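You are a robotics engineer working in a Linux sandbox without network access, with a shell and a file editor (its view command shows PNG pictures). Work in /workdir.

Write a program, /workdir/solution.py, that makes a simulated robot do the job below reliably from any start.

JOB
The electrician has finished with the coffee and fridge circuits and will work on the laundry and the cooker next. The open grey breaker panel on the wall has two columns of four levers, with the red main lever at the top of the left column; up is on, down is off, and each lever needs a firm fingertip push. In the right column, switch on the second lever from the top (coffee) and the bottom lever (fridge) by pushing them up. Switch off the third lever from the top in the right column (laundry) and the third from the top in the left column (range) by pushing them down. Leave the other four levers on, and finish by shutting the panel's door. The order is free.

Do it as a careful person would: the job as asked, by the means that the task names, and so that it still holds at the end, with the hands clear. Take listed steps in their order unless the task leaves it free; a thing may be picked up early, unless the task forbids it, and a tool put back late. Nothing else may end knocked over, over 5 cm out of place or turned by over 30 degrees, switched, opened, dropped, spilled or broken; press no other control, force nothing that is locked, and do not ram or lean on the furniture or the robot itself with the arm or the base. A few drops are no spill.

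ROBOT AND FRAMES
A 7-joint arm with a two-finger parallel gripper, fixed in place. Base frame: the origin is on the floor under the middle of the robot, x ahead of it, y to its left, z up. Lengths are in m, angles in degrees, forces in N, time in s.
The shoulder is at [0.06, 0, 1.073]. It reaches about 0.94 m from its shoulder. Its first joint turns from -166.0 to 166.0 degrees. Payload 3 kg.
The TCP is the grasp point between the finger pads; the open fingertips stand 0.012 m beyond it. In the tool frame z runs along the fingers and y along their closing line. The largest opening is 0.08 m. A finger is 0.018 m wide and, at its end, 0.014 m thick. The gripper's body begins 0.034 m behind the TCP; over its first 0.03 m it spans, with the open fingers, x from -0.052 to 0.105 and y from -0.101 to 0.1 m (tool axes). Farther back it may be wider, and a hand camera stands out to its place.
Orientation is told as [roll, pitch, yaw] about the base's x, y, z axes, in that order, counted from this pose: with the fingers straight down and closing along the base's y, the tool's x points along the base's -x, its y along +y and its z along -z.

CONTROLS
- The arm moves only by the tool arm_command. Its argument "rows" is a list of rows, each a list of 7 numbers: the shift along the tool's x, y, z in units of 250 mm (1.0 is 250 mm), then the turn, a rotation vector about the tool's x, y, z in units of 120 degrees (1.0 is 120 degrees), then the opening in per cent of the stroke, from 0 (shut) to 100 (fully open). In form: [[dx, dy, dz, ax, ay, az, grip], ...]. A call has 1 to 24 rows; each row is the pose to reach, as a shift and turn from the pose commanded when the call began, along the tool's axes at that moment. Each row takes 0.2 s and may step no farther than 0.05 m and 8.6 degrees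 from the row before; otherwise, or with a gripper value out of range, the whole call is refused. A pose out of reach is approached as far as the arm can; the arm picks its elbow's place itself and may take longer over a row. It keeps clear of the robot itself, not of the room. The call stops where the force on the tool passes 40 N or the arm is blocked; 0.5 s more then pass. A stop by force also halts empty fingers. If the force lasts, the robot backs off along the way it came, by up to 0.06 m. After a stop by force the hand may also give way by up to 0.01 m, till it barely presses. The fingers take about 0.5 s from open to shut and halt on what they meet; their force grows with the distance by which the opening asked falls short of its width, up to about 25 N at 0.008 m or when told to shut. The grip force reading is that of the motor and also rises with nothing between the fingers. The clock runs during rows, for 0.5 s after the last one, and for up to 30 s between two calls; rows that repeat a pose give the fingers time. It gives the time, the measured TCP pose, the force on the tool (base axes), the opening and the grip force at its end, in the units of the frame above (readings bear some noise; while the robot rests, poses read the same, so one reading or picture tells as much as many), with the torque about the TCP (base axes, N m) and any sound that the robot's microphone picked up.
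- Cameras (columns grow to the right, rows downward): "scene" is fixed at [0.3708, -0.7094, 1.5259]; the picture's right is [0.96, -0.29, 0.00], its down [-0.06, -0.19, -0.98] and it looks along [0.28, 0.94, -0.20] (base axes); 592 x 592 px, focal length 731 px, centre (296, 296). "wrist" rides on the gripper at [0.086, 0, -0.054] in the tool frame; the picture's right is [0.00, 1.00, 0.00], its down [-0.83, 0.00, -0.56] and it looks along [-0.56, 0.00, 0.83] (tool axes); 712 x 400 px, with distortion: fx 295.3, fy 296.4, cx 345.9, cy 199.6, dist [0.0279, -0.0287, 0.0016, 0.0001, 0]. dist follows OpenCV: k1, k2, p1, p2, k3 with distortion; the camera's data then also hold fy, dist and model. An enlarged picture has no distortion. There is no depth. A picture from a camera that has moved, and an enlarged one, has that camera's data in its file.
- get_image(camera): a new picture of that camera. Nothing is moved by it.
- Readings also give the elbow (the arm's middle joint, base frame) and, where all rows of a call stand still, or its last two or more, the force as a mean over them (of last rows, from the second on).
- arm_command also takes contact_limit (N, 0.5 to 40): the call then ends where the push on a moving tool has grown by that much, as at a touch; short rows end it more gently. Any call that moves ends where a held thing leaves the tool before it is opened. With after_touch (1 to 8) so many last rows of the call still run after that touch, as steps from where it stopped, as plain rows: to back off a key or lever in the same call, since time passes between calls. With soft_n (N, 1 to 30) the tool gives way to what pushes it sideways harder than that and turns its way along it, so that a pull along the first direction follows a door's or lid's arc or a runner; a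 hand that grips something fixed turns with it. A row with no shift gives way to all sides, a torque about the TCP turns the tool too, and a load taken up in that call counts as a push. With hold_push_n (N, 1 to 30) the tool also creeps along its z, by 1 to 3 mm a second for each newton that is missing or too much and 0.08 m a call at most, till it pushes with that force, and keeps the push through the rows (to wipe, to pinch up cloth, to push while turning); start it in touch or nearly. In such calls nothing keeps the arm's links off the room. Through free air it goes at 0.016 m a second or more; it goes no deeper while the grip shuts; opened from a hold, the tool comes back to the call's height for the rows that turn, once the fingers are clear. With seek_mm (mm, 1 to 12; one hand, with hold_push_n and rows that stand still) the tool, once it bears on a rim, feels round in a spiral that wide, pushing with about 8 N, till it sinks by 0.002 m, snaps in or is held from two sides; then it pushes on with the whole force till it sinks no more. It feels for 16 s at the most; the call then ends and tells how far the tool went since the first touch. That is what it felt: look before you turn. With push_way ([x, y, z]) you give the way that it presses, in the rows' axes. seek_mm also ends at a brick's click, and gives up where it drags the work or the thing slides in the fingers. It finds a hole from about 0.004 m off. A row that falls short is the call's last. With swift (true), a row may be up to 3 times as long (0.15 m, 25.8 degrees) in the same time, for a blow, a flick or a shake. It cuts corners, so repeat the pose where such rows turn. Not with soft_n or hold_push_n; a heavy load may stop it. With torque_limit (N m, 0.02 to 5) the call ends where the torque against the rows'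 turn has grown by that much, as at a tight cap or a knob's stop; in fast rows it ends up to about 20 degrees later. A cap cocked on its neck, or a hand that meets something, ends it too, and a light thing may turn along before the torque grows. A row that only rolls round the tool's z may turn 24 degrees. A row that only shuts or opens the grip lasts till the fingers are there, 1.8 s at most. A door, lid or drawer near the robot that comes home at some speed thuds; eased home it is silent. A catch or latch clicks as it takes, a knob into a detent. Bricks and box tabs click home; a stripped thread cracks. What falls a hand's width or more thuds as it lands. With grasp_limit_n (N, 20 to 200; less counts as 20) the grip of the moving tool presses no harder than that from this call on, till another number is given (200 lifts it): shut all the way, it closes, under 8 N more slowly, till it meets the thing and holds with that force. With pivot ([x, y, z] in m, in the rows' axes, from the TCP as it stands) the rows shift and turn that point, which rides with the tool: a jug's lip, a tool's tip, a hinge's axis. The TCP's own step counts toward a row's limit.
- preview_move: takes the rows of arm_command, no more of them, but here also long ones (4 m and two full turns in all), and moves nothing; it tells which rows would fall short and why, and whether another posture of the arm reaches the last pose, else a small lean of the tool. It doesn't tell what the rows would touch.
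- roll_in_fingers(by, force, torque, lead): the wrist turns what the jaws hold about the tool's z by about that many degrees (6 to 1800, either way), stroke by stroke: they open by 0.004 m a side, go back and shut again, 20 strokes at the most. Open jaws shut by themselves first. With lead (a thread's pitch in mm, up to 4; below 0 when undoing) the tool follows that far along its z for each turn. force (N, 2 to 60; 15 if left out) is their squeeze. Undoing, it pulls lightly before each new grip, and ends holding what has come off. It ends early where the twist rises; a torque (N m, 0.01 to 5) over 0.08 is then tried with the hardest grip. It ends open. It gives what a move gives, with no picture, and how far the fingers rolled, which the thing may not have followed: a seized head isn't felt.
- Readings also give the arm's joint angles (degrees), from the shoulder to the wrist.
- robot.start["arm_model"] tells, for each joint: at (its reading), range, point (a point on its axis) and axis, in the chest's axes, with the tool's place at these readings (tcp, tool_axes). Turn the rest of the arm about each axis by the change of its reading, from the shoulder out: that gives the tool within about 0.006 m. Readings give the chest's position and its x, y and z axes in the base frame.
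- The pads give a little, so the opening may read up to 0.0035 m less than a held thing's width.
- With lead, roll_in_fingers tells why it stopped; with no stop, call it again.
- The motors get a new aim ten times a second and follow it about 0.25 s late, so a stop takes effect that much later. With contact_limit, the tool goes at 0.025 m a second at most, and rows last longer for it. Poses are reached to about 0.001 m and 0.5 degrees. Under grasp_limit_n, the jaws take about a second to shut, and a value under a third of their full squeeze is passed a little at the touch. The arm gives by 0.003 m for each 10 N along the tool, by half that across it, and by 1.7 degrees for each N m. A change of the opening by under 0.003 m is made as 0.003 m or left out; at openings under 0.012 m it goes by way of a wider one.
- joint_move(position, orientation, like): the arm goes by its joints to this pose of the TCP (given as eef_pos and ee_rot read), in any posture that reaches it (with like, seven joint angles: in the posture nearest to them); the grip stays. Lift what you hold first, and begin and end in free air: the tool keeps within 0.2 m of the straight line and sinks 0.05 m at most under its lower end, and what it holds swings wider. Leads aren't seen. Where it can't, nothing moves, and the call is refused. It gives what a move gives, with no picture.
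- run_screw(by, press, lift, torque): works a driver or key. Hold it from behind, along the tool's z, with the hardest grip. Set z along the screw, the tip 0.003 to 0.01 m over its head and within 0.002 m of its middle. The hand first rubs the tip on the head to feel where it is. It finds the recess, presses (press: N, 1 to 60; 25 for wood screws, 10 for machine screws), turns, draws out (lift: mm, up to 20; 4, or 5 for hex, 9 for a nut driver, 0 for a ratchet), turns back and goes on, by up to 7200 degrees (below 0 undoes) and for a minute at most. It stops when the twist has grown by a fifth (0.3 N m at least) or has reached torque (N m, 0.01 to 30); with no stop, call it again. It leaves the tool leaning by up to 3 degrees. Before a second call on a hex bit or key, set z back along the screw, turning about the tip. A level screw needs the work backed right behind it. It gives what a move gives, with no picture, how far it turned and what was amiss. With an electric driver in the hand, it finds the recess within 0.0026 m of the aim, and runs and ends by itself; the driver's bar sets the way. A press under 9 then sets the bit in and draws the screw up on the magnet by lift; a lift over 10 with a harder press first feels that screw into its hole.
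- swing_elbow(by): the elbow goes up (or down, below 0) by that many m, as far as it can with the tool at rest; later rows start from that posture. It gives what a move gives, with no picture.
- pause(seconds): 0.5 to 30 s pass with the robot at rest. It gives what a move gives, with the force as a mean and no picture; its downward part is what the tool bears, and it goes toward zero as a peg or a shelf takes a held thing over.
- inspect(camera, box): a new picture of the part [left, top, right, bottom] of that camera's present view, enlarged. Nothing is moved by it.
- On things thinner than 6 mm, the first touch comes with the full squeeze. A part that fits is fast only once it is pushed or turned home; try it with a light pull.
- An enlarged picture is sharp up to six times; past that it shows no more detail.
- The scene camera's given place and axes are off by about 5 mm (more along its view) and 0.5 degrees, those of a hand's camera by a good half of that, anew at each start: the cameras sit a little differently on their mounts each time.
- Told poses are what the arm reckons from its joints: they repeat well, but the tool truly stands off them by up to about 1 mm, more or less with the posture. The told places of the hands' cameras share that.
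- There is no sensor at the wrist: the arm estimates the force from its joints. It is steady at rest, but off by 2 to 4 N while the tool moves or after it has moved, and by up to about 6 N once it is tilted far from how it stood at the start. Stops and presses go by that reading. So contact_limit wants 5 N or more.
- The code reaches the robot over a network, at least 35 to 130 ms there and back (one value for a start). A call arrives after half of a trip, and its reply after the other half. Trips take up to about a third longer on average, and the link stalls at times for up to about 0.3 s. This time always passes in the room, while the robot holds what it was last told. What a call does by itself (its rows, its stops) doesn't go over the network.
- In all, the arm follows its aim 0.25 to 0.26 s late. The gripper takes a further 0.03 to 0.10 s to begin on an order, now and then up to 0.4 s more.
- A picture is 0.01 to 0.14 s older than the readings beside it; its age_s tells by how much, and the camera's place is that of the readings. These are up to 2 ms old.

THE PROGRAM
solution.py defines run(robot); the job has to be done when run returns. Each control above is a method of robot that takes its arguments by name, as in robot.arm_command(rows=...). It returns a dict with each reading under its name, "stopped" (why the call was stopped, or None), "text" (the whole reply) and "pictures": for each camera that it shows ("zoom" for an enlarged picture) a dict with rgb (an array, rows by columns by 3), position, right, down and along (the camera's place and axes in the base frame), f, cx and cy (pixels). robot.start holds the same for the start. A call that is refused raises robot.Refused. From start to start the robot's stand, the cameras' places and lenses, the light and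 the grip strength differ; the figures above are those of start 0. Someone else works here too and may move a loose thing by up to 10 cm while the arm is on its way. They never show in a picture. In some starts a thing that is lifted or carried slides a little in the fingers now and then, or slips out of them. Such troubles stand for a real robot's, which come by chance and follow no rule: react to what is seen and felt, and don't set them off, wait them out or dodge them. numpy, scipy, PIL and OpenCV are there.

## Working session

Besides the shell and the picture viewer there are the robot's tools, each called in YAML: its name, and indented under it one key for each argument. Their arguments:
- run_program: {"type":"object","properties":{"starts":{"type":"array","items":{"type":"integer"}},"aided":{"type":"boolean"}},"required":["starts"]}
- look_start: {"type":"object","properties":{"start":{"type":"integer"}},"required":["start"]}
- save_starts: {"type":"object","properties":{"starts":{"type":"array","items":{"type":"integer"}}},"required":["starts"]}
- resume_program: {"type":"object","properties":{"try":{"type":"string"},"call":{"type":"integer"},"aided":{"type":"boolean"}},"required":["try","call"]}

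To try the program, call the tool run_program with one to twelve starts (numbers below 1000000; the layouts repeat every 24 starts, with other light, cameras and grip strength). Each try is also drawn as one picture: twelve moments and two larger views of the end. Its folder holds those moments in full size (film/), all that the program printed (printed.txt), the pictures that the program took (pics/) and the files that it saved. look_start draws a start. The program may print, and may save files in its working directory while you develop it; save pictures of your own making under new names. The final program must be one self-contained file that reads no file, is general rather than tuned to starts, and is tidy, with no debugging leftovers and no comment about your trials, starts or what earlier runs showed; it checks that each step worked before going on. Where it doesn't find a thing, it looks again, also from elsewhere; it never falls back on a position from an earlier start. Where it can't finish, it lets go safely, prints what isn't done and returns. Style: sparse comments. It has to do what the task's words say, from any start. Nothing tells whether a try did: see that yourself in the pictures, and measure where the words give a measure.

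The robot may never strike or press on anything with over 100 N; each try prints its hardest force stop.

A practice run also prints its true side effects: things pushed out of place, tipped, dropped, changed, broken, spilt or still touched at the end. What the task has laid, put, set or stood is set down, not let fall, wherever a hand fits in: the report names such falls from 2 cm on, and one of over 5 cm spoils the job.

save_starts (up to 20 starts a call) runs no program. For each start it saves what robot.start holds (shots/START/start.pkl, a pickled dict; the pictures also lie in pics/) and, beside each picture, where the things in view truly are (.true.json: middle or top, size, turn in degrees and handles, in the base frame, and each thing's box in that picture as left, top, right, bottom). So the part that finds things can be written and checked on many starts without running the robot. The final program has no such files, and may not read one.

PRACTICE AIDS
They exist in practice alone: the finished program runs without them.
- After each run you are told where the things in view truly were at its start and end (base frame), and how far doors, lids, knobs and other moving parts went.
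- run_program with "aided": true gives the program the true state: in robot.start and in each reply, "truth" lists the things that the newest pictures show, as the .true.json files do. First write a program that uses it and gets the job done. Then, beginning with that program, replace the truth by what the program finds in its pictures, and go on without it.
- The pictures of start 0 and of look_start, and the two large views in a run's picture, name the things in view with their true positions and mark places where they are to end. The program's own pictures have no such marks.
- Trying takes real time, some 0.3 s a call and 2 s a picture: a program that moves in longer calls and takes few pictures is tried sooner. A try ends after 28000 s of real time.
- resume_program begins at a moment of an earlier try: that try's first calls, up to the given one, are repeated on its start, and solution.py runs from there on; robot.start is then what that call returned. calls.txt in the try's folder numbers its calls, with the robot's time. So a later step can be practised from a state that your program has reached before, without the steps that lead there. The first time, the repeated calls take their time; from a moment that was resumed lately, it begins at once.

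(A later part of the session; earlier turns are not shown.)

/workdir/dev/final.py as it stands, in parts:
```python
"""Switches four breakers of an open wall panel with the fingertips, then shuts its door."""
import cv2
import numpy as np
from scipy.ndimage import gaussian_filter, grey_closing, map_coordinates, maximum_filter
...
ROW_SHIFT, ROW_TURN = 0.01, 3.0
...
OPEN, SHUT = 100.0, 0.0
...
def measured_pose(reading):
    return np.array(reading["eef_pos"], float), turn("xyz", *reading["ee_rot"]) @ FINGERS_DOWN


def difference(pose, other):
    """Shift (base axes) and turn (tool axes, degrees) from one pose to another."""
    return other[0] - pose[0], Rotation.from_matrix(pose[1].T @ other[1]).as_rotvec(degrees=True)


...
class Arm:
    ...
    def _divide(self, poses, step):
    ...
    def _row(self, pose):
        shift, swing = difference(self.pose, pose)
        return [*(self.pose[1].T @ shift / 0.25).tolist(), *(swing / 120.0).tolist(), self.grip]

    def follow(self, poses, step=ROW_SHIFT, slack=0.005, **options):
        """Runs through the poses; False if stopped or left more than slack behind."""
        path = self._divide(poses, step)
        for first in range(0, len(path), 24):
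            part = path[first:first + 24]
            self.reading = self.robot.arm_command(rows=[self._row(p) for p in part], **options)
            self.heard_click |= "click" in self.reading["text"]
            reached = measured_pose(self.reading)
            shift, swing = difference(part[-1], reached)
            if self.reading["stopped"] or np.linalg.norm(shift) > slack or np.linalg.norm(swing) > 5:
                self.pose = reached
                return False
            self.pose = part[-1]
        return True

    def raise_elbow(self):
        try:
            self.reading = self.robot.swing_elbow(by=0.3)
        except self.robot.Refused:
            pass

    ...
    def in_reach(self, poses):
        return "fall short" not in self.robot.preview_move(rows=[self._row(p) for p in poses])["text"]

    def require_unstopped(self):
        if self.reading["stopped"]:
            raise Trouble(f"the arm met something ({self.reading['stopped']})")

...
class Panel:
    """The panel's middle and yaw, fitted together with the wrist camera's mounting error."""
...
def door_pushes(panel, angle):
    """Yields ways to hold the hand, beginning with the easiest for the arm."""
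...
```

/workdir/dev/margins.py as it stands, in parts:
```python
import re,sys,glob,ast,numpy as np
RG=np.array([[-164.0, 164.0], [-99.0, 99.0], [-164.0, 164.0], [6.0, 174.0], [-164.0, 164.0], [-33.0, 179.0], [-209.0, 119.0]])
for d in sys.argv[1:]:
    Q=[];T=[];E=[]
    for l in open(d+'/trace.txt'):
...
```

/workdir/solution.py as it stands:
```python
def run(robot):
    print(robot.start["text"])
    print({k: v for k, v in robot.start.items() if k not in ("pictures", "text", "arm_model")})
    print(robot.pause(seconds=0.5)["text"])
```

```bash
cd /workdir && cat > dev/resume_tail.py <<'EOF'


def run(robot):
    class R:
        Refused = robot.Refused
        start = dict(robot.start, pictures=robot.get_image(camera="wrist")["pictures"])
        def __getattr__(self, n):
            def call(**k):
                x = getattr(robot, n)(**k)
                if n == "preview_move": print(n, x["text"])
                else: print(n, x["t"], x["eef_pos"], x["joint angles"], x["elbow"], x["force"], x["stopped"], [l for l in x["text"].split("\n") if l.startswith(("joints allow", "out of"))])
                return x
            return call
    arm = Arm(R())
    arm.grip = SHUT
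    for k in range(6):
        for s in (-1, 1):
            for size in (0.2, 1):
                row = [0.0] * 6 + [0.0]
                row[k] = s * size * (0.04 if k < 3 else 0.025)
                t = robot.preview_move(rows=[row])["text"]
                if "short" in t: print(k, s, size, t)
    panel = Panel([0.781, 0.049, 1.334, 0, 0, 0, 0, 0, 0, 0])
    push = next(door_pushes(panel, 119.75))
    entry = push.entry(119.75)
    arm.in_reach(entry)
    print("straight on", arm.follow([entry[0]] * 3))
EOF
cat dev/final.py dev/resume_tail.py > solution.py
```

```text
(no output)
```

resume_program:
  try: "023_start112"
  call: 118

```text
start 112: the program ran to its end; ended at 190 s after 27 calls; force stops 0; side effects: none; picture: runs/026_start112/film.png
truly, at the start (base frame, m): coffee breaker middle [0.765, -0.025, 1.378], turned to -25.0 degrees (shut -25.0, open 25.0); fridge breaker middle [0.765, -0.025, 1.178], turned to -25.0 degrees (shut -25.0, open 25.0); laundry breaker middle [0.765, -0.025, 1.292], turned to 25.0 degrees (shut -25.0, open 25.0); range breaker middle [0.766, 0.125, 1.292], turned to 25.0 degrees (shut -25.0, open 25.0); breaker panel door middle [0.594, 0.291, 1.35], turned to 120.0 degrees (shut 0.0, open 120.0)
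truly, at the end (base frame, m): coffee breaker middle [0.765, -0.025, 1.392], turned to 25.0 degrees (shut -25.0, open 25.0); fridge breaker middle [0.765, -0.025, 1.192], turned to 25.0 degrees (shut -25.0, open 25.0); laundry breaker middle [0.765, -0.025, 1.278], turned to -25.0 degrees (shut -25.0, open 25.0); range breaker middle [0.766, 0.125, 1.278], turned to -25.0 degrees (shut -25.0, open 25.0); breaker panel door middle [0.594, 0.291, 1.35], turned to 120.0 degrees (shut 0.0, open 120.0); main breaker middle [0.766, 0.125, 1.492], turned to 25.0 degrees (shut -25.0, open 25.0); counter breaker middle [0.766, 0.125, 1.392], turned to 25.0 degrees (shut -25.0, open 25.0)
truly, parts that move: coffee breaker turns from -25 (shut) to 25 (open) degrees: -25 at the start, -25 to 25 on the way, 25 at the end; fridge breaker turns from -25 (shut) to 25 (open) degrees: -25 at the start, -25 to 25 on the way, 25 at the end; laundry breaker turns from -25 (shut) to 25 (open) degrees: 25 at the start, -25 to 25 on the way, -25 at the end; range breaker turns from -25 (shut) to 25 (open) degrees: 25 at the start, -25 to 25 on the way, -25 at the end; breaker panel door turns from 0 (shut) to 120 (open) degrees: 120 at the start, 120 to 120 on the way, 120 at the end; lights breaker turns from -25 (shut) to 25 (open) degrees: 25 at the start, 25 to 25 on the way, 25 at the end; counter breaker turns from -25 (shut) to 25 (open) degrees: 25 at the start, 25 to 25 on the way, 25 at the end; main breaker turns from -25 (shut) to 25 (open) degrees: 25 at the start, 25 to 25 on the way, 25 at the end
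preview_move every row is in reach
arm_command 189.5 [0.3698, 0.2747, 1.4538] [1.1, -49.1, 34.1, 118.4, -23.7, 59.6, 54.8] [-0.135, 0.0428, 1.332] [1.8, 1.2, 1.9] None ["joints allow a turn about the tool's z of: [0.0, -280.0]"]
straight on True
```

```bash
cd /workdir && python - <<'EOF'
s = open('dev/final.py').read()
s = s.replace('import cv2\n', 'import re\n\nimport cv2\n', 1)
old = s[s.index("    def follow(self, poses"):s.index("    def raise_elbow(self):")]
new = '''    def _halted_row(self):
        """The row in which the arm halted to keep clear of its own body, if it did."""
        halt = re.search(r"row (\\d+).*robot's body", self.reading["stopped"] or "")
        return halt and int(halt[1])

    def follow(self, poses, step=ROW_SHIFT, slack=0.005, **options):
        """Runs through the poses; False if stopped or left more than slack behind."""
        path, retries = self._divide(poses, step), 3
        while path:
            part = path[:24]
            self.reading = self.robot.arm_command(rows=[self._row(p) for p in part], **options)
            self.heard_click |= "click" in self.reading["text"]
            self.pose = measured_pose(self.reading)
            shift, swing = difference(part[-1], self.pose)
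            if self._halted_row() and retries:
                path, retries = self._divide(path[self._halted_row() - 1:], step), retries - 1
            elif self.reading["stopped"] or np.linalg.norm(shift) > slack or np.linalg.norm(swing) > 5:
                return False
            else:
                self.pose, path = part[-1], path[24:]
        return True

'''
s = s.replace(old, new)
old = '''    def require_unstopped(self):
        if self.reading["stopped"]:
'''
new = '''    def require_no_collision(self):
        if self.reading["stopped"] and not self._halted_row():
'''
assert old in s
s = s.replace(old, new).replace("require_unstopped", "require_no_collision")
open('dev/final.py','w').write(s)
EOF
cat > dev/halt_tail.py <<'EOF'

# fault injection: fake self-guard halts in free air; every third start gets a run of five in a row
class _Halter:
    def __init__(self, robot):
        self._r = robot
        seed = int(abs(robot.start["eef_pos"][1]) * 1e4)
        self.rng = np.random.default_rng(seed)
        self.long = 0
        self.burst_at = int(self.rng.integers(1, 16))
        self.burst = 0
        self.force = 0
    def __getattr__(self, name):
        thing = getattr(self._r, name)
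        if name != "arm_command":
            return thing
        def call(**k):
            n = len(k["rows"])
            if n >= 10 and self.force < 9 and "contact_limit" not in k:
                self.long += 1
                if self.long == self.burst_at: self.burst = 4
                if self.burst or self.rng.random() < 0.25:
                    cut = 1 if self.burst else int(self.rng.integers(2, n - 2))
                    self.burst = max(self.burst - 1, 0)
                    r = dict(thing(**dict(k, rows=k["rows"][:cut])))
                    if not r["stopped"]:
                        r["stopped"] = f"stopped in row {cut + 1}: the arm was blocked (arm near the robot's body); the commanded pose is now the measured one"
                        print("   halt", r["t"], cut, "of", n, r["eef_pos"])
                    return r
            r = thing(**k)
            self.force = np.linalg.norm(r["force"])
            return r
        return call
_run3 = run
def run(robot):
    _run3(_Halter(robot))
EOF
cat dev/final.py dev/debug_tail.py dev/halt_tail.py > solution.py; python -c "import solution"; sed -n 112,140p dev/final.py
```

```text
        shift, swing = difference(self.pose, pose)
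        return [*(self.pose[1].T @ shift / 0.25).tolist(), *(swing / 120.0).tolist(), self.grip]

    def _halted_row(self):
        """The row in which the arm halted to keep clear of its own body, if it did."""
        halt = re.search(r"row (\d+).*robot's body", self.reading["stopped"] or "")
        return halt and int(halt[1])

    def follow(self, poses, step=ROW_SHIFT, slack=0.005, **options):
        """Runs through the poses; False if stopped or left more than slack behind."""
        path, retries = self._divide(poses, step), 3
        while path:
            part = path[:24]
            self.reading = self.robot.arm_command(rows=[self._row(p) for p in part], **options)
            self.heard_click |= "click" in self.reading["text"]
            self.pose = measured_pose(self.reading)
            shift, swing = difference(part[-1], self.pose)
            if self._halted_row() and retries:
                path, retries = self._divide(path[self._halted_row() - 1:], step), retries - 1
            elif self.reading["stopped"] or np.linalg.norm(shift) > slack or np.linalg.norm(swing) > 5:
                return False
            else:
                self.pose, path = part[-1], path[24:]
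        return True

    def raise_elbow(self):
        try:
            self.reading = self.robot.swing_elbow(by=0.3)
        except self.robot.Refused:
```

run_program:
  starts: [112,110,105,109,86]

```text
start 112: the program ran to its end; ended at 232 s after 142 calls; force stops 0; side effects: none; picture: runs/027_start112/film.png
truly, at the start (base frame, m): coffee breaker middle [0.765, -0.025, 1.378], turned to -25.0 degrees (shut -25.0, open 25.0); fridge breaker middle [0.765, -0.025, 1.178], turned to -25.0 degrees (shut -25.0, open 25.0); laundry breaker middle [0.765, -0.025, 1.292], turned to 25.0 degrees (shut -25.0, open 25.0); range breaker middle [0.766, 0.125, 1.292], turned to 25.0 degrees (shut -25.0, open 25.0); breaker panel door middle [0.594, 0.291, 1.35], turned to 120.0 degrees (shut 0.0, open 120.0)
truly, at the end (base frame, m): breaker panel door middle [0.74, 0.048, 1.35], turned to -0.0 degrees (shut 0.0, open 120.0)
truly, parts that move: coffee breaker turns from -25 (shut) to 25 (open) degrees: -25 at the start, -25 to 25 on the way, 25 at the end; fridge breaker turns from -25 (shut) to 25 (open) degrees: -25 at the start, -25 to 25 on the way, 25 at the end; laundry breaker turns from -25 (shut) to 25 (open) degrees: 25 at the start, -25 to 25 on the way, -25 at the end; range breaker turns from -25 (shut) to 25 (open) degrees: 25 at the start, -25 to 25 on the way, -25 at the end; breaker panel door turns from 0 (shut) to 120 (open) degrees: 120 at the start, -0 to 120 on the way, -0 at the end; counter breaker turns from -25 (shut) to 25 (open) degrees: 25 at the start, 25 to 25 on the way, 25 at the end; main breaker turns from -25 (shut) to 25 (open) degrees: 25 at the start, 25 to 25 on the way, 25 at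 the end; lights breaker turns from -25 (shut) to 25 (open) degrees: 25 at the start, 25 to 25 on the way, 25 at the end
fit 1 0.7831 0.0465 1.3375 0.21 hits 0.96
fit 1 0.7831 0.0465 1.3375 0.21 hits 0.96
   halt 15.6 1 of 24 [0.4977, 0.0692, 1.365]
   halt 16.4 1 of 24 [0.4996, 0.0631, 1.364]
   halt 17.3 1 of 24 [0.4996, 0.0593, 1.3656]
   halt 18.1 1 of 24 [0.5002, 0.0543, 1.3655]
fit 3 0.7808 0.0482 1.3349 -0.11 hits 0.95
   halt 30.8 20 of 24 [0.6769, -0.0389, 1.3532]
push ('right', 2) True max force 21.2
push ('right', 4) True max force 26.0
   halt 100.7 13 of 17 [0.6893, -0.0252, 1.3023]
push ('right', 3) True max force 31.2
push ('left', 3) True max force 28.0
   halt 167.2 6 of 24 [0.6688, 0.0667, 1.3091]
fit 4 0.7809 0.0482 1.3349 -0.14 hits 0.86
levers [27, 26, -22, 27, 27, 26, -23, 26]
door 119.75
   halt 213.5 16 of 24 [0.575, -0.0483, 1.4557]
   halt 215.0 4 of 16 [0.6043, -0.0657, 1.4548]
   halt 216.7 5 of 12 [0.643, -0.0795, 1.4555]
swing_door 0.115 -15 25 [34.7, -12.5, -38.8, 102.0, -1.1, 22.8, -7.4] max force 3.6
   arm_command 222.3 [0.7192, -0.0915, 1.4549] ['heard: click']
press_door True [31.9, -20.8, -34.0, 104.0, -9.9, 28.2, -1.7] max force 2.7
door 0.5
Done: coffee and fridge are on, laundry and range are off, the door is shut.

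start 110: the program ran to its end; ended at 221 s after 139 calls; force stops 0; side effects: none; picture: runs/027_start110/film.png
truly, at the start (base frame, m): coffee breaker middle [0.516, 0.225, 1.378], turned to -25.0 degrees (shut -25.0, open 25.0); fridge breaker middle [0.516, 0.225, 1.178], turned to -25.0 degrees (shut -25.0, open 25.0); laundry breaker middle [0.516, 0.225, 1.292], turned to 25.0 degrees (shut -25.0, open 25.0); range breaker middle [0.516, 0.375, 1.292], turned to 25.0 degrees (shut -25.0, open 25.0); breaker panel door middle [0.344, 0.541, 1.35], turned to 120.0 degrees (shut 0.0, open 120.0); main breaker middle [0.516, 0.375, 1.492], turned to 25.0 degrees (shut -25.0, open 25.0); counter breaker middle [0.516, 0.375, 1.392], turned to 25.0 degrees (shut -25.0, open 25.0); pantry breaker middle [0.516, 0.375, 1.192], turned to 25.0 degrees (shut -25.0, open 25.0)
truly, at the end (base frame, m): breaker panel door middle [0.49, 0.298, 1.35], turned to -0.0 degrees (shut 0.0, open 120.0)
truly, parts that move: coffee breaker turns from -25 (shut) to 25 (open) degrees: -25 at the start, -25 to 25 on the way, 25 at the end; fridge breaker turns from -25 (shut) to 25 (open) degrees: -25 at the start, -25 to 25 on the way, 25 at the end; laundry breaker turns from -25 (shut) to 25 (open) degrees: 25 at the start, -25 to 25 on the way, -25 at the end; range breaker turns from -25 (shut) to 25 (open) degrees: 25 at the start, -25 to 25 on the way, -25 at the end; breaker panel door turns from 0 (shut) to 120 (open) degrees: 120 at the start, -0 to 120 on the way, -0 at the end; main breaker turns from -25 (shut) to 25 (open) degrees: 25 at the start, 25 to 25 on the way, 25 at the end; counter breaker turns from -25 (shut) to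 25 (open) degrees: 25 at the start, 25 to 25 on the way, 25 at the end; pantry breaker turns from -25 (shut) to 25 (open) degrees: 25 at the start, 25 to 25 on the way, 25 at the end
   halt 3.6 15 of 24 [0.3443, 0.116, 1.4422]
fit 1 0.5283 0.2966 1.3369 0.18 hits 0.83
fit 1 0.5283 0.2966 1.3369 0.18 hits 0.83
fit 3 0.5300 0.2989 1.3340 0.06 hits 0.83
push ('right', 2) True max force 30.1
   halt 66.5 20 of 24 [0.4393, 0.2254, 1.188]
push ('right', 4) True max force 29.6
push ('right', 3) True max force 27.4
push ('left', 3) True max force 28.4
   halt 158.8 1 of 16 [0.3484, 0.1462, 1.3475]
   halt 159.6 1 of 16 [0.3455, 0.1416, 1.3484]
   halt 160.4 1 of 15 [0.3445, 0.1374, 1.3499]
   halt 161.1 1 of 15 [0.3421, 0.1332, 1.3516]
fit 4 0.5309 0.2993 1.3346 0.05 hits 0.83
levers [24, 22, -26, 26, 29, 23, -26, 26]
door 119.75
   halt 170.8 3 of 24 [0.295, 0.0563, 1.3652]
   halt 186.8 7 of 22 [0.1732, 0.5555, 1.2065]
swing_door -0.135 20 25 [19.2, -48.4, 1.1, 159.7, -73.3, 18.3, 81.9] max force 4.9
   arm_command 211.9 [0.4693, 0.1591, 1.2044] ['heard: click']
press_door True [28.6, -61.0, 0.3, 163.1, -59.8, 29.9, 69.5] max force 4.9
door 0.25
Done: coffee and fridge are on, laundry and range are off, the door is shut.

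start 105: the program ran to its end; ended at 214 s after 137 calls; force stops 0; side effects: none; picture: runs/027_start105/film.png
truly, at the start (base frame, m): coffee breaker middle [0.765, -0.075, 1.378], turned to -25.0 degrees (shut -25.0, open 25.0); fridge breaker middle [0.765, -0.075, 1.178], turned to -25.0 degrees (shut -25.0, open 25.0); laundry breaker middle [0.765, -0.075, 1.292], turned to 25.0 degrees (shut -25.0, open 25.0); range breaker middle [0.765, 0.075, 1.292], turned to 25.0 degrees (shut -25.0, open 25.0); breaker panel door middle [0.594, 0.242, 1.35], turned to 120.0 degrees (shut 0.0, open 120.0); lights breaker middle [0.765, -0.075, 1.492], turned to 25.0 degrees (shut -25.0, open 25.0); main breaker middle [0.765, 0.075, 1.492], turned to 25.0 degrees (shut -25.0, open 25.0)
truly, at the end (base frame, m): breaker panel door middle [0.74, -0.002, 1.35], turned to -0.0 degrees (shut 0.0, open 120.0)
truly, parts that move: coffee breaker turns from -25 (shut) to 25 (open) degrees: -25 at the start, -25 to 25 on the way, 25 at the end; fridge breaker turns from -25 (shut) to 25 (open) degrees: -25 at the start, -25 to 25 on the way, 25 at the end; laundry breaker turns from -25 (shut) to 25 (open) degrees: 25 at the start, -25 to 25 on the way, -25 at the end; range breaker turns from -25 (shut) to 25 (open) degrees: 25 at the start, -25 to 25 on the way, -25 at the end; breaker panel door turns from 0 (shut) to 120 (open) degrees: 120 at the start, -0 to 120 on the way, -0 at the end; lights breaker turns from -25 (shut) to 25 (open) degrees: 25 at the start, 25 to 25 on the way, 25 at the end; main breaker turns from -25 (shut) to 25 (open) degrees: 25 at the start, 25 to 25 on the way, 25 at the end; counter breaker turns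 from -25 (shut) to 25 (open) degrees: 25 at the start, 25 to 25 on the way, 25 at the end
fit 1 0.7854 -0.0014 1.3343 0.09 hits 0.70
fit 1 0.7854 -0.0014 1.3343 0.09 hits 0.71
   halt 8.0 5 of 19 [0.4295, 0.0077, 1.4059]
   halt 12.8 4 of 24 [0.5047, -0.0096, 1.364]
   halt 14.3 5 of 24 [0.5139, -0.0564, 1.3659]
fit 3 0.7811 0.0011 1.3335 0.34 hits 0.68
push ('right', 2) True max force 28.6
   halt 54.0 4 of 24 [0.6909, -0.073, 1.3389]
push ('right', 4) True max force 33.0
push ('right', 3) True max force 30.1
push ('left', 3) True max force 27.9
   halt 147.3 3 of 24 [0.6802, 0.0463, 1.3017]
   halt 151.8 20 of 24 [0.6106, -0.1262, 1.3426]
   halt 152.6 1 of 18 [0.6069, -0.1346, 1.3437]
   halt 153.3 1 of 18 [0.6065, -0.1393, 1.3453]
   halt 156.8 1 of 17 [0.6022, -0.1482, 1.347]
   halt 157.5 1 of 16 [0.5999, -0.1568, 1.3493]
fit 4 0.7807 0.0012 1.3333 0.27 hits 0.68
levers [21, 23, -23, 25, 29, 27, -23, 26]
door 119.5
   halt 167.7 17 of 24 [0.4941, -0.1149, 1.3994]
   halt 180.9 16 of 23 [0.4176, 0.367, 1.4529]
   halt 189.6 4 of 24 [0.4251, 0.1291, 1.453]
swing_door 0.115 -15 25 [47.0, -14.2, -53.5, 100.0, 0.1, 24.1, -12.9] max force 4.2
   arm_command 205.0 [0.719, -0.1407, 1.4528] ['heard: click']
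press_door True [38.6, -21.9, -43.4, 102.1, -8.3, 29.2, -7.4] max force 2.7
door 0.5
Done: coffee and fridge are on, laundry and range are off, the door is shut.

start 109: the program ran to its end; ended at 218 s after 140 calls; force stops 0; side effects: none; picture: runs/027_start109/film.png
truly, at the start (base frame, m): coffee breaker middle [0.765, 0.025, 1.378], turned to -25.0 degrees (shut -25.0, open 25.0); fridge breaker middle [0.765, 0.025, 1.178], turned to -25.0 degrees (shut -25.0, open 25.0); laundry breaker middle [0.765, 0.025, 1.292], turned to 25.0 degrees (shut -25.0, open 25.0); range breaker middle [0.765, 0.175, 1.292], turned to 25.0 degrees (shut -25.0, open 25.0); breaker panel door middle [0.594, 0.342, 1.35], turned to 120.0 degrees (shut 0.0, open 120.0)
truly, at the end (base frame, m): breaker panel door middle [0.74, 0.098, 1.35], turned to -0.0 degrees (shut 0.0, open 120.0)
truly, parts that move: coffee breaker turns from -25 (shut) to 25 (open) degrees: -25 at the start, -25 to 25 on the way, 25 at the end; fridge breaker turns from -25 (shut) to 25 (open) degrees: -25 at the start, -25 to 25 on the way, 25 at the end; laundry breaker turns from -25 (shut) to 25 (open) degrees: 25 at the start, -25 to 25 on the way, -25 at the end; range breaker turns from -25 (shut) to 25 (open) degrees: 25 at the start, -25 to 25 on the way, -25 at the end; breaker panel door turns from 0 (shut) to 120 (open) degrees: 120 at the start, -0 to 120 on the way, -0 at the end; lights breaker turns from -25 (shut) to 25 (open) degrees: 25 at the start, 25 to 25 on the way, 25 at the end; counter breaker turns from -25 (shut) to 25 (open) degrees: 25 at the start, 25 to 25 on the way, 25 at the end; main breaker turns from -25 (shut) to 25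 (open) degrees: 25 at the start, 25 to 25 on the way, 25 at the end
   halt 7.7 8 of 12 [0.3899, 0.0161, 1.4266]
fit 1 0.7768 0.0992 1.3345 0.15 hits 0.91
fit 1 0.7768 0.0992 1.3345 0.16 hits 0.91
fit 3 0.7798 0.0996 1.3353 0.10 hits 0.91
push ('right', 2) True max force 27.3
   halt 56.1 6 of 24 [0.6893, 0.0257, 1.3201]
   halt 59.9 16 of 19 [0.6899, 0.0247, 1.1615]
push ('right', 4) True max force 25.6
push ('right', 3) True max force 28.9
   halt 121.3 1 of 17 [0.6887, 0.0365, 1.2963]
   halt 122.0 1 of 16 [0.6883, 0.0451, 1.2985]
   halt 122.8 1 of 16 [0.6882, 0.0505, 1.2999]
   halt 123.5 1 of 15 [0.6888, 0.0547, 1.3007]
   halt 126.0 5 of 14 [0.6887, 0.1038, 1.3095]
push ('left', 3) True max force 27.5
fit 4 0.7801 0.0997 1.3354 0.08 hits 0.84
levers [21, 21, -23, 24, 26, 27, -28, 24]
door 119.5
   halt 169.6 5 of 24 [0.5346, -0.1246, 1.3836]
   halt 190.2 12 of 24 [0.436, 0.3522, 1.4574]
swing_door 0.115 -15 25 [26.8, -12.2, -27.5, 103.0, -6.8, 22.8, 1.1] max force 4.3
   arm_command 209.1 [0.7173, -0.0414, 1.4573] ['heard: click']
press_door True [23.8, -19.7, -23.2, 105.1, -11.3, 28.1, 3.8] max force 4.2
door 0.5
Done: coffee and fridge are on, laundry and range are off, the door is shut.

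start 86: the program ran to its end; ended at 232 s after 142 calls; force stops 0; side effects: none; picture: runs/027_start86/film.png
truly, at the start (base frame, m): coffee breaker middle [0.515, 0.225, 1.378], turned to -25.0 degrees (shut -25.0, open 25.0); fridge breaker middle [0.515, 0.225, 1.178], turned to -25.0 degrees (shut -25.0, open 25.0); laundry breaker middle [0.515, 0.225, 1.292], turned to 25.0 degrees (shut -25.0, open 25.0); range breaker middle [0.515, 0.375, 1.292], turned to 25.0 degrees (shut -25.0, open 25.0); breaker panel door middle [0.344, 0.542, 1.35], turned to 120.0 degrees (shut 0.0, open 120.0); lights breaker middle [0.515, 0.225, 1.492], turned to 25.0 degrees (shut -25.0, open 25.0); main breaker middle [0.515, 0.375, 1.492], turned to 25.0 degrees (shut -25.0, open 25.0); counter breaker middle [0.515, 0.375, 1.392], turned to 25.0 degrees (shut -25.0, open 25.0); pantry breaker middle [0.515, 0.375, 1.192], turned to 25.0 degrees (shut -25.0, open 25.0)
truly, at the end (base frame, m): breaker panel door middle [0.49, 0.298, 1.35], turned to -0.0 degrees (shut 0.0, open 120.0)
truly, parts that move: coffee breaker turns from -25 (shut) to 25 (open) degrees: -25 at the start, -25 to 25 on the way, 25 at the end; fridge breaker turns from -25 (shut) to 25 (open) degrees: -25 at the start, -25 to 25 on the way, 25 at the end; laundry breaker turns from -25 (shut) to 25 (open) degrees: 25 at the start, -25 to 25 on the way, -25 at the end; range breaker turns from -25 (shut) to 25 (open) degrees: 25 at the start, -25 to 25 on the way, -25 at the end; breaker panel door turns from 0 (shut) to 120 (open) degrees: 120 at the start, -0 to 120 on the way, -0 at the end; lights breaker turns from -25 (shut) to 25 (open) degrees: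 25 at the start, 25 to 25 on the way, 25 at the end; main breaker turns from -25 (shut) to 25 (open) degrees: 25 at the start, 25 to 25 on the way, 25 at the end; counter breaker turns from -25 (shut) to 25 (open) degrees: 25 at the start, 25 to 25 on the way, 25 at the end
fit 1 0.5324 0.3007 1.3350 0.54 hits 0.83
fit 1 0.5324 0.3007 1.3350 0.54 hits 0.83
   halt 16.7 14 of 23 [0.2712, 0.2937, 1.3716]
fit 3 0.5306 0.3018 1.3357 0.39 hits 0.82
push ('right', 2) True max force 34.1
   halt 63.5 18 of 24 [0.4406, 0.2284, 1.2002]
push ('right', 4) True max force 27.9
push ('right', 3) True max force 31.7
push ('left', 3) True max force 31.8
   halt 157.3 6 of 24 [0.4184, 0.3195, 1.3081]
fit 4 0.5293 0.3013 1.3347 0.36 hits 0.82
levers [23, 21, -25, 25, 28, 26, -25, 26]
door 119.5
   halt 184.8 1 of 22 [0.1853, 0.5, 1.2045]
   halt 185.5 1 of 24 [0.1816, 0.5085, 1.2058]
   halt 186.3 1 of 24 [0.1792, 0.5182, 1.2044]
   halt 187.1 1 of 23 [0.1772, 0.5269, 1.2046]
   halt 207.2 7 of 24 [0.1769, 0.407, 1.2049]
swing_door -0.135 10 25 [49.6, -51.9, -19.7, 158.4, -88.0, 39.5, 87.7] max force 5.9
   arm_command 222.3 [0.4688, 0.1613, 1.2049] ['heard: click']
press_door True [51.6, -62.6, -13.4, 161.1, -76.1, 47.3, 78.8] max force 3.3
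door 0.5
Done: coffee and fridge are on, laundry and range are off, the door is shut.
```

```bash
cd /workdir && cp dev/final.py dev/final_v6.py && cp dev/final.py solution.py && python -c "import solution" && tail -5 solution.py && wc -l solution.py
```

```text
        print(f"Not done: {remaining}. Reason: {trouble}")
        try:
            arm.back_off()
        except robot.Refused:
            pass
607 solution.py
```

run_program:
  starts: [124,125,126,127,128,129,130,131,132,133,134,135]

```text
start 124: the program ran to its end; ended at 215 s after 128 calls; force stops 0; side effects: none; picture: runs/028_start124/film.png
truly, at the start (base frame, m): coffee breaker middle [0.766, 0.025, 1.378], turned to -25.0 degrees (shut -25.0, open 25.0); fridge breaker middle [0.766, 0.025, 1.178], turned to -25.0 degrees (shut -25.0, open 25.0); laundry breaker middle [0.766, 0.025, 1.292], turned to 25.0 degrees (shut -25.0, open 25.0); range breaker middle [0.766, 0.175, 1.292], turned to 25.0 degrees (shut -25.0, open 25.0); breaker panel door middle [0.594, 0.341, 1.35], turned to 120.0 degrees (shut 0.0, open 120.0); lights breaker middle [0.766, 0.025, 1.492], turned to 25.0 degrees (shut -25.0, open 25.0)
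truly, at the end (base frame, m): breaker panel door middle [0.74, 0.098, 1.35], turned to -0.0 degrees (shut 0.0, open 120.0)
truly, parts that move: coffee breaker turns from -25 (shut) to 25 (open) degrees: -25 at the start, -25 to 25 on the way, 25 at the end; fridge breaker turns from -25 (shut) to 25 (open) degrees: -25 at the start, -25 to 25 on the way, 25 at the end; laundry breaker turns from -25 (shut) to 25 (open) degrees: 25 at the start, -25 to 25 on the way, -25 at the end; range breaker turns from -25 (shut) to 25 (open) degrees: 25 at the start, -25 to 25 on the way, -25 at the end; breaker panel door turns from 0 (shut) to 120 (open) degrees: 120 at the start, -0 to 120 on the way, -0 at the end; lights breaker turns from -25 (shut) to 25 (open) degrees: 25 at the start, 25 to 25 on the way, 25 at the end; counter breaker turns from -25 (shut) to 25 (open) degrees: 25 at the start, 25 to 25 on the way, 25 at the end; main breaker turns from -25 (shut) to 25 (open) degrees: 25 at the start, 25 to 25 on the way, 25 at the end
Done: coffee and fridge are on, laundry and range are off, the door is shut.

start 125: the program ran to its end; ended at 211 s after 128 calls; force stops 0; side effects: none; picture: runs/028_start125/film.png
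truly, at the start (base frame, m): coffee breaker middle [0.765, -0.025, 1.378], turned to -25.0 degrees (shut -25.0, open 25.0); fridge breaker middle [0.765, -0.025, 1.178], turned to -25.0 degrees (shut -25.0, open 25.0); laundry breaker middle [0.765, -0.025, 1.292], turned to 25.0 degrees (shut -25.0, open 25.0); range breaker middle [0.765, 0.125, 1.292], turned to 25.0 degrees (shut -25.0, open 25.0); breaker panel door middle [0.594, 0.292, 1.35], turned to 120.0 degrees (shut 0.0, open 120.0)
truly, at the end (base frame, m): breaker panel door middle [0.74, 0.048, 1.35], turned to -0.0 degrees (shut 0.0, open 120.0)
truly, parts that move: coffee breaker turns from -25 (shut) to 25 (open) degrees: -25 at the start, -25 to 25 on the way, 25 at the end; fridge breaker turns from -25 (shut) to 25 (open) degrees: -25 at the start, -25 to 25 on the way, 25 at the end; laundry breaker turns from -25 (shut) to 25 (open) degrees: 25 at the start, -25 to 25 on the way, -25 at the end; range breaker turns from -25 (shut) to 25 (open) degrees: 25 at the start, -25 to 25 on the way, -25 at the end; breaker panel door turns from 0 (shut) to 120 (open) degrees: 120 at the start, -0 to 120 on the way, -0 at the end; lights breaker turns from -25 (shut) to 25 (open) degrees: 25 at the start, 25 to 25 on the way, 25 at the end; counter breaker turns from -25 (shut) to 25 (open) degrees: 25 at the start, 25 to 25 on the way, 25 at the end; main breaker turns from -25 (shut) to 25 (open) degrees: 25 at the start, 25 to 25 on the way, 25 at the end
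Done: coffee and fridge are on, laundry and range are off, the door is shut.

start 126: the program ran to its end; ended at 209 s after 128 calls; force stops 0; side effects: none; picture: runs/028_start126/film.png
truly, at the start (base frame, m): coffee breaker middle [0.765, -0.075, 1.378], turned to -25.0 degrees (shut -25.0, open 25.0); fridge breaker middle [0.765, -0.075, 1.178], turned to -25.0 degrees (shut -25.0, open 25.0); laundry breaker middle [0.765, -0.075, 1.292], turned to 25.0 degrees (shut -25.0, open 25.0); range breaker middle [0.765, 0.075, 1.292], turned to 25.0 degrees (shut -25.0, open 25.0); breaker panel door middle [0.594, 0.242, 1.35], turned to 120.0 degrees (shut 0.0, open 120.0)
truly, at the end (base frame, m): breaker panel door middle [0.74, -0.002, 1.35], turned to -0.0 degrees (shut 0.0, open 120.0)
truly, parts that move: coffee breaker turns from -25 (shut) to 25 (open) degrees: -25 at the start, -25 to 25 on the way, 25 at the end; fridge breaker turns from -25 (shut) to 25 (open) degrees: -25 at the start, -25 to 25 on the way, 25 at the end; laundry breaker turns from -25 (shut) to 25 (open) degrees: 25 at the start, -25 to 25 on the way, -25 at the end; range breaker turns from -25 (shut) to 25 (open) degrees: 25 at the start, -25 to 25 on the way, -25 at the end; breaker panel door turns from 0 (shut) to 120 (open) degrees: 120 at the start, -0 to 120 on the way, -0 at the end; counter breaker turns from -25 (shut) to 25 (open) degrees: 25 at the start, 25 to 25 on the way, 25 at the end; main breaker turns from -25 (shut) to 25 (open) degrees: 25 at the start, 25 to 25 on the way, 25 at the end; lights breaker turns from -25 (shut) to 25 (open) degrees: 25 at the start, 25 to 25 on the way, 25 at the end
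Done: coffee and fridge are on, laundry and range are off, the door is shut.

start 127: the program ran to its end; ended at 207 s after 127 calls; force stops 0; side effects: none; picture: runs/028_start127/film.png
truly, at the start (base frame, m): coffee breaker middle [0.765, 0.025, 1.378], turned to -25.0 degrees (shut -25.0, open 25.0); fridge breaker middle [0.765, 0.025, 1.178], turned to -25.0 degrees (shut -25.0, open 25.0); laundry breaker middle [0.765, 0.025, 1.292], turned to 25.0 degrees (shut -25.0, open 25.0); range breaker middle [0.765, 0.175, 1.292], turned to 25.0 degrees (shut -25.0, open 25.0); breaker panel door middle [0.594, 0.342, 1.35], turned to 120.0 degrees (shut 0.0, open 120.0); main breaker middle [0.765, 0.175, 1.492], turned to 25.0 degrees (shut -25.0, open 25.0); counter breaker middle [0.765, 0.175, 1.392], turned to 25.0 degrees (shut -25.0, open 25.0); lights breaker middle [0.765, 0.025, 1.492], turned to 25.0 degrees (shut -25.0, open 25.0)
truly, at the end (base frame, m): breaker panel door middle [0.74, 0.098, 1.35], turned to -0.0 degrees (shut 0.0, open 120.0)
truly, parts that move: coffee breaker turns from -25 (shut) to 25 (open) degrees: -25 at the start, -25 to 25 on the way, 25 at the end; fridge breaker turns from -25 (shut) to 25 (open) degrees: -25 at the start, -25 to 25 on the way, 25 at the end; laundry breaker turns from -25 (shut) to 25 (open) degrees: 25 at the start, -25 to 25 on the way, -25 at the end; range breaker turns from -25 (shut) to 25 (open) degrees: 25 at the start, -25 to 25 on the way, -25 at the end; breaker panel door turns from 0 (shut) to 120 (open) degrees: 120 at the start, -0 to 120 on the way, -0 at the end; main breaker turns from -25 (shut) to 25 (open) degrees: 25 at the start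, 25 to 25 on the way, 25 at the end; counter breaker turns from -25 (shut) to 25 (open) degrees: 25 at the start, 25 to 25 on the way, 25 at the end; lights breaker turns from -25 (shut) to 25 (open) degrees: 25 at the start, 25 to 25 on the way, 25 at the end
Done: coffee and fridge are on, laundry and range are off, the door is shut.

start 128: the program ran to its end; ended at 211 s after 129 calls; force stops 0; side effects: none; picture: runs/028_start128/film.png
truly, at the start (base frame, m): coffee breaker middle [0.765, -0.025, 1.378], turned to -25.0 degrees (shut -25.0, open 25.0); fridge breaker middle [0.765, -0.025, 1.178], turned to -25.0 degrees (shut -25.0, open 25.0); laundry breaker middle [0.765, -0.025, 1.292], turned to 25.0 degrees (shut -25.0, open 25.0); range breaker middle [0.765, 0.125, 1.292], turned to 25.0 degrees (shut -25.0, open 25.0); breaker panel door middle [0.594, 0.292, 1.35], turned to 120.0 degrees (shut 0.0, open 120.0)
truly, at the end (base frame, m): breaker panel door middle [0.74, 0.048, 1.35], turned to -0.0 degrees (shut 0.0, open 120.0)
truly, parts that move: coffee breaker turns from -25 (shut) to 25 (open) degrees: -25 at the start, -25 to 25 on the way, 25 at the end; fridge breaker turns from -25 (shut) to 25 (open) degrees: -25 at the start, -25 to 25 on the way, 25 at the end; laundry breaker turns from -25 (shut) to 25 (open) degrees: 25 at the start, -25 to 25 on the way, -25 at the end; range breaker turns from -25 (shut) to 25 (open) degrees: 25 at the start, -25 to 25 on the way, -25 at the end; breaker panel door turns from 0 (shut) to 120 (open) degrees: 120 at the start, -0 to 120 on the way, -0 at the end; counter breaker turns from -25 (shut) to 25 (open) degrees: 25 at the start, 25 to 25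 on the way, 25 at the end; main breaker turns from -25 (shut) to 25 (open) degrees: 25 at the start, 25 to 25 on the way, 25 at the end; lights breaker turns from -25 (shut) to 25 (open) degrees: 25 at the start, 25 to 25 on the way, 25 at the end
Done: coffee and fridge are on, laundry and range are off, the door is shut.

start 129: the program ran to its end; ended at 215 s after 128 calls; force stops 0; side effects: none; picture: runs/028_start129/film.png
truly, at the start (base frame, m): coffee breaker middle [0.765, -0.075, 1.378], turned to -25.0 degrees (shut -25.0, open 25.0); fridge breaker middle [0.765, -0.075, 1.178], turned to -25.0 degrees (shut -25.0, open 25.0); laundry breaker middle [0.765, -0.075, 1.292], turned to 25.0 degrees (shut -25.0, open 25.0); range breaker middle [0.765, 0.075, 1.292], turned to 25.0 degrees (shut -25.0, open 25.0); breaker panel door middle [0.594, 0.242, 1.35], turned to 120.0 degrees (shut 0.0, open 120.0); lights breaker middle [0.765, -0.075, 1.492], turned to 25.0 degrees (shut -25.0, open 25.0)
truly, at the end (base frame, m): breaker panel door middle [0.74, -0.002, 1.35], turned to -0.0 degrees (shut 0.0, open 120.0)
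truly, parts that move: coffee breaker turns from -25 (shut) to 25 (open) degrees: -25 at the start, -25 to 25 on the way, 25 at the end; fridge breaker turns from -25 (shut) to 25 (open) degrees: -25 at the start, -25 to 25 on the way, 25 at the end; laundry breaker turns from -25 (shut) to 25 (open) degrees: 25 at the start, -25 to 25 on the way, -25 at the end; range breaker turns from -25 (shut) to 25 (open) degrees: 25 at the start, -25 to 25 on the way, -25 at the end; breaker panel door turns from 0 (shut) to 120 (open) degrees: 120 at the start, -0 to 120 on the way, -0 at the end; lights breaker turns from -25 (shut) to 25 (open) degrees: 25 at the start, 25 to 25 on the way, 25 at the end; counter breaker turns from -25 (shut) to 25 (open) degrees: 25 at the start, 25 to 25 on the way, 25 at the end; main breaker turns from -25 (shut) to 25 (open) degrees: 25 at the start, 25 to 25 on the way, 25 at the end
Done: coffee and fridge are on, laundry and range are off, the door is shut.

start 130: the program ran to its end; ended at 210 s after 128 calls; force stops 0; side effects: none; picture: runs/028_start130/film.png
truly, at the start (base frame, m): coffee breaker middle [0.765, 0.025, 1.378], turned to -25.0 degrees (shut -25.0, open 25.0); fridge breaker middle [0.765, 0.025, 1.178], turned to -25.0 degrees (shut -25.0, open 25.0); laundry breaker middle [0.765, 0.025, 1.292], turned to 25.0 degrees (shut -25.0, open 25.0); range breaker middle [0.765, 0.175, 1.292], turned to 25.0 degrees (shut -25.0, open 25.0); breaker panel door middle [0.594, 0.342, 1.35], turned to 120.0 degrees (shut 0.0, open 120.0)
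truly, at the end (base frame, m): breaker panel door middle [0.74, 0.098, 1.35], turned to -0.0 degrees (shut 0.0, open 120.0)
truly, parts that move: coffee breaker turns from -25 (shut) to 25 (open) degrees: -25 at the start, -25 to 25 on the way, 25 at the end; fridge breaker turns from -25 (shut) to 25 (open) degrees: -25 at the start, -25 to 25 on the way, 25 at the end; laundry breaker turns from -25 (shut) to 25 (open) degrees: 25 at the start, -25 to 25 on the way, -25 at the end; range breaker turns from -25 (shut) to 25 (open) degrees: 25 at the start, -25 to 25 on the way, -25 at the end; breaker panel door turns from 0 (shut) to 120 (open) degrees: 120 at the start, -0 to 120 on the way, -0 at the end; lights breaker turns from -25 (shut) to 25 (open) degrees: 25 at the start, 25 to 25 on the way, 25 at the end; main breaker turns from -25 (shut) to 25 (open) degrees: 25 at the start, 25 to 25 on the way, 25 at the end; counter breaker turns from -25 (shut) to 25 (open) degrees: 25 at the start, 25 to 25 on the way, 25 at the end
Done: coffee and fridge are on, laundry and range are off, the door is shut.

start 131: the program ran to its end; ended at 217 s after 128 calls; force stops 0; side effects: none; picture: runs/028_start131/film.png
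truly, at the start (base frame, m): coffee breaker middle [0.765, -0.025, 1.378], turned to -25.0 degrees (shut -25.0, open 25.0); fridge breaker middle [0.765, -0.025, 1.178], turned to -25.0 degrees (shut -25.0, open 25.0); laundry breaker middle [0.765, -0.025, 1.292], turned to 25.0 degrees (shut -25.0, open 25.0); range breaker middle [0.765, 0.125, 1.292], turned to 25.0 degrees (shut -25.0, open 25.0); breaker panel door middle [0.594, 0.292, 1.35], turned to 120.0 degrees (shut 0.0, open 120.0)
truly, at the end (base frame, m): breaker panel door middle [0.74, 0.048, 1.35], turned to -0.0 degrees (shut 0.0, open 120.0)
truly, parts that move: coffee breaker turns from -25 (shut) to 25 (open) degrees: -25 at the start, -25 to 25 on the way, 25 at the end; fridge breaker turns from -25 (shut) to 25 (open) degrees: -25 at the start, -25 to 25 on the way, 25 at the end; laundry breaker turns from -25 (shut) to 25 (open) degrees: 25 at the start, -25 to 25 on the way, -25 at the end; range breaker turns from -25 (shut) to 25 (open) degrees: 25 at the start, -25 to 25 on the way, -25 at the end; breaker panel door turns from 0 (shut) to 120 (open) degrees: 120 at the start, -0 to 120 on the way, -0 at the end; counter breaker turns from -25 (shut) to 25 (open) degrees: 25 at the start, 25 to 25 on the way, 25 at the end; main breaker turns from -25 (shut) to 25 (open) degrees: 25 at the start, 25 to 25 on the way, 25 at the end; lights breaker turns from -25 (shut) to 25 (open) degrees: 25 at the start, 25 to 25 on the way, 25 at the end
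Done: coffee and fridge are on, laundry and range are off, the door is shut.

start 132: the program ran to its end; ended at 212 s after 127 calls; force stops 0; side effects: none; picture: runs/028_start132/film.png
truly, at the start (base frame, m): coffee breaker middle [0.765, -0.075, 1.378], turned to -25.0 degrees (shut -25.0, open 25.0); fridge breaker middle [0.765, -0.075, 1.178], turned to -25.0 degrees (shut -25.0, open 25.0); laundry breaker middle [0.765, -0.075, 1.292], turned to 25.0 degrees (shut -25.0, open 25.0); range breaker middle [0.766, 0.075, 1.292], turned to 25.0 degrees (shut -25.0, open 25.0); breaker panel door middle [0.594, 0.241, 1.35], turned to 120.0 degrees (shut 0.0, open 120.0)
truly, at the end (base frame, m): breaker panel door middle [0.74, -0.002, 1.35], turned to -0.0 degrees (shut 0.0, open 120.0)
truly, parts that move: coffee breaker turns from -25 (shut) to 25 (open) degrees: -25 at the start, -25 to 25 on the way, 25 at the end; fridge breaker turns from -25 (shut) to 25 (open) degrees: -25 at the start, -25 to 25 on the way, 25 at the end; laundry breaker turns from -25 (shut) to 25 (open) degrees: 25 at the start, -25 to 25 on the way, -25 at the end; range breaker turns from -25 (shut) to 25 (open) degrees: 25 at the start, -25 to 25 on the way, -25 at the end; breaker panel door turns from 0 (shut) to 120 (open) degrees: 120 at the start, -0 to 120 on the way, -0 at the end; counter breaker turns from -25 (shut) to 25 (open) degrees: 25 at the start, 25 to 25 on the way, 25 at the end; main breaker turns from -25 (shut) to 25 (open) degrees: 25 at the start, 25 to 25 on the way, 25 at the end; lights breaker turns from -25 (shut) to 25 (open) degrees: 25 at the start, 25 to 25 on the way, 25 at the end
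Done: coffee and fridge are on, laundry and range are off, the door is shut.

start 133: the program ran to its end; ended at 216 s after 130 calls; force stops 0; side effects: none; picture: runs/028_start133/film.png
truly, at the start (base frame, m): coffee breaker middle [0.765, 0.025, 1.378], turned to -25.0 degrees (shut -25.0, open 25.0); fridge breaker middle [0.765, 0.025, 1.178], turned to -25.0 degrees (shut -25.0, open 25.0); laundry breaker middle [0.765, 0.025, 1.292], turned to 25.0 degrees (shut -25.0, open 25.0); range breaker middle [0.765, 0.175, 1.292], turned to 25.0 degrees (shut -25.0, open 25.0); breaker panel door middle [0.594, 0.342, 1.35], turned to 120.0 degrees (shut 0.0, open 120.0)
truly, at the end (base frame, m): breaker panel door middle [0.74, 0.098, 1.35], turned to -0.0 degrees (shut 0.0, open 120.0)
truly, parts that move: coffee breaker turns from -25 (shut) to 25 (open) degrees: -25 at the start, -25 to 25 on the way, 25 at the end; fridge breaker turns from -25 (shut) to 25 (open) degrees: -25 at the start, -25 to 25 on the way, 25 at the end; laundry breaker turns from -25 (shut) to 25 (open) degrees: 25 at the start, -25 to 25 on the way, -25 at the end; range breaker turns from -25 (shut) to 25 (open) degrees: 25 at the start, -25 to 25 on the way, -25 at the end; breaker panel door turns from 0 (shut) to 120 (open) degrees: 120 at the start, -0 to 120 on the way, -0 at the end; lights breaker turns from -25 (shut) to 25 (open) degrees: 25 at the start, 25 to 25 on the way, 25 at the end; counter breaker turns from -25 (shut) to 25 (open) degrees: 25 at the start, 25 to 25 on the way, 25 at the end; main breaker turns from -25 (shut) to 25 (open) degrees: 25 at the start, 25 to 25 on the way, 25 at the end
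Done: coffee and fridge are on, laundry and range are off, the door is shut.

start 134: the program ran to its end; ended at 221 s after 128 calls; force stops 0; side effects: none; picture: runs/028_start134/film.png
truly, at the start (base frame, m): coffee breaker middle [0.515, 0.225, 1.378], turned to -25.0 degrees (shut -25.0, open 25.0); fridge breaker middle [0.515, 0.225, 1.178], turned to -25.0 degrees (shut -25.0, open 25.0); laundry breaker middle [0.515, 0.225, 1.292], turned to 25.0 degrees (shut -25.0, open 25.0); range breaker middle [0.515, 0.375, 1.292], turned to 25.0 degrees (shut -25.0, open 25.0); breaker panel door middle [0.344, 0.542, 1.35], turned to 120.0 degrees (shut 0.0, open 120.0); lights breaker middle [0.515, 0.225, 1.492], turned to 25.0 degrees (shut -25.0, open 25.0); main breaker middle [0.515, 0.375, 1.492], turned to 25.0 degrees (shut -25.0, open 25.0); counter breaker middle [0.515, 0.375, 1.392], turned to 25.0 degrees (shut -25.0, open 25.0)
truly, at the end (base frame, m): breaker panel door middle [0.49, 0.298, 1.35], turned to -0.0 degrees (shut 0.0, open 120.0)
truly, parts that move: coffee breaker turns from -25 (shut) to 25 (open) degrees: -25 at the start, -25 to 25 on the way, 25 at the end; fridge breaker turns from -25 (shut) to 25 (open) degrees: -25 at the start, -25 to 25 on the way, 25 at the end; laundry breaker turns from -25 (shut) to 25 (open) degrees: 25 at the start, -25 to 25 on the way, -25 at the end; range breaker turns from -25 (shut) to 25 (open) degrees: 25 at the start, -25 to 25 on the way, -25 at the end; breaker panel door turns from 0 (shut) to 120 (open) degrees: 120 at the start, -0 to 120 on the way, -0 at the end; lights breaker turns from -25 (shut) to 25 (open) degrees: 25 at the start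, 25 to 25 on the way, 25 at the end; main breaker turns from -25 (shut) to 25 (open) degrees: 25 at the start, 25 to 25 on the way, 25 at the end; counter breaker turns from -25 (shut) to 25 (open) degrees: 25 at the start, 25 to 25 on the way, 25 at the end
Done: coffee and fridge are on, laundry and range are off, the door is shut.

start 135: the program ran to its end; ended at 216 s after 126 calls; force stops 0; side effects: none; picture: runs/028_start135/film.png
truly, at the start (base frame, m): coffee breaker middle [0.766, 0.025, 1.378], turned to -25.0 degrees (shut -25.0, open 25.0); fridge breaker middle [0.766, 0.025, 1.178], turned to -25.0 degrees (shut -25.0, open 25.0); laundry breaker middle [0.766, 0.025, 1.292], turned to 25.0 degrees (shut -25.0, open 25.0); range breaker middle [0.766, 0.175, 1.292], turned to 25.0 degrees (shut -25.0, open 25.0); breaker panel door middle [0.594, 0.341, 1.35], turned to 120.0 degrees (shut 0.0, open 120.0); lights breaker middle [0.766, 0.025, 1.492], turned to 25.0 degrees (shut -25.0, open 25.0)
truly, at the end (base frame, m): breaker panel door middle [0.74, 0.098, 1.35], turned to -0.0 degrees (shut 0.0, open 120.0)
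truly, parts that move: coffee breaker turns from -25 (shut) to 25 (open) degrees: -25 at the start, -25 to 25 on the way, 25 at the end; fridge breaker turns from -25 (shut) to 25 (open) degrees: -25 at the start, -25 to 25 on the way, 25 at the end; laundry breaker turns from -25 (shut) to 25 (open) degrees: 25 at the start, -25 to 25 on the way, -25 at the end; range breaker turns from -25 (shut) to 25 (open) degrees: 25 at the start, -25 to 25 on the way, -25 at the end; breaker panel door turns from 0 (shut) to 120 (open) degrees: 120 at the start, -0 to 120 on the way, -0 at the end; lights breaker turns from -25 (shut) to 25 (open) degrees: 25 at the start, 25 to 25 on the way, 25 at the end; counter breaker turns from -25 (shut) to 25 (open) degrees: 25 at the start, 25 to 25 on the way, 25 at the end; main breaker turns from -25 (shut) to 25 (open) degrees: 25 at the start, 25 to 25 on the way, 25 at the end
Done: coffee and fridge are on, laundry and range are off, the door is shut.
```

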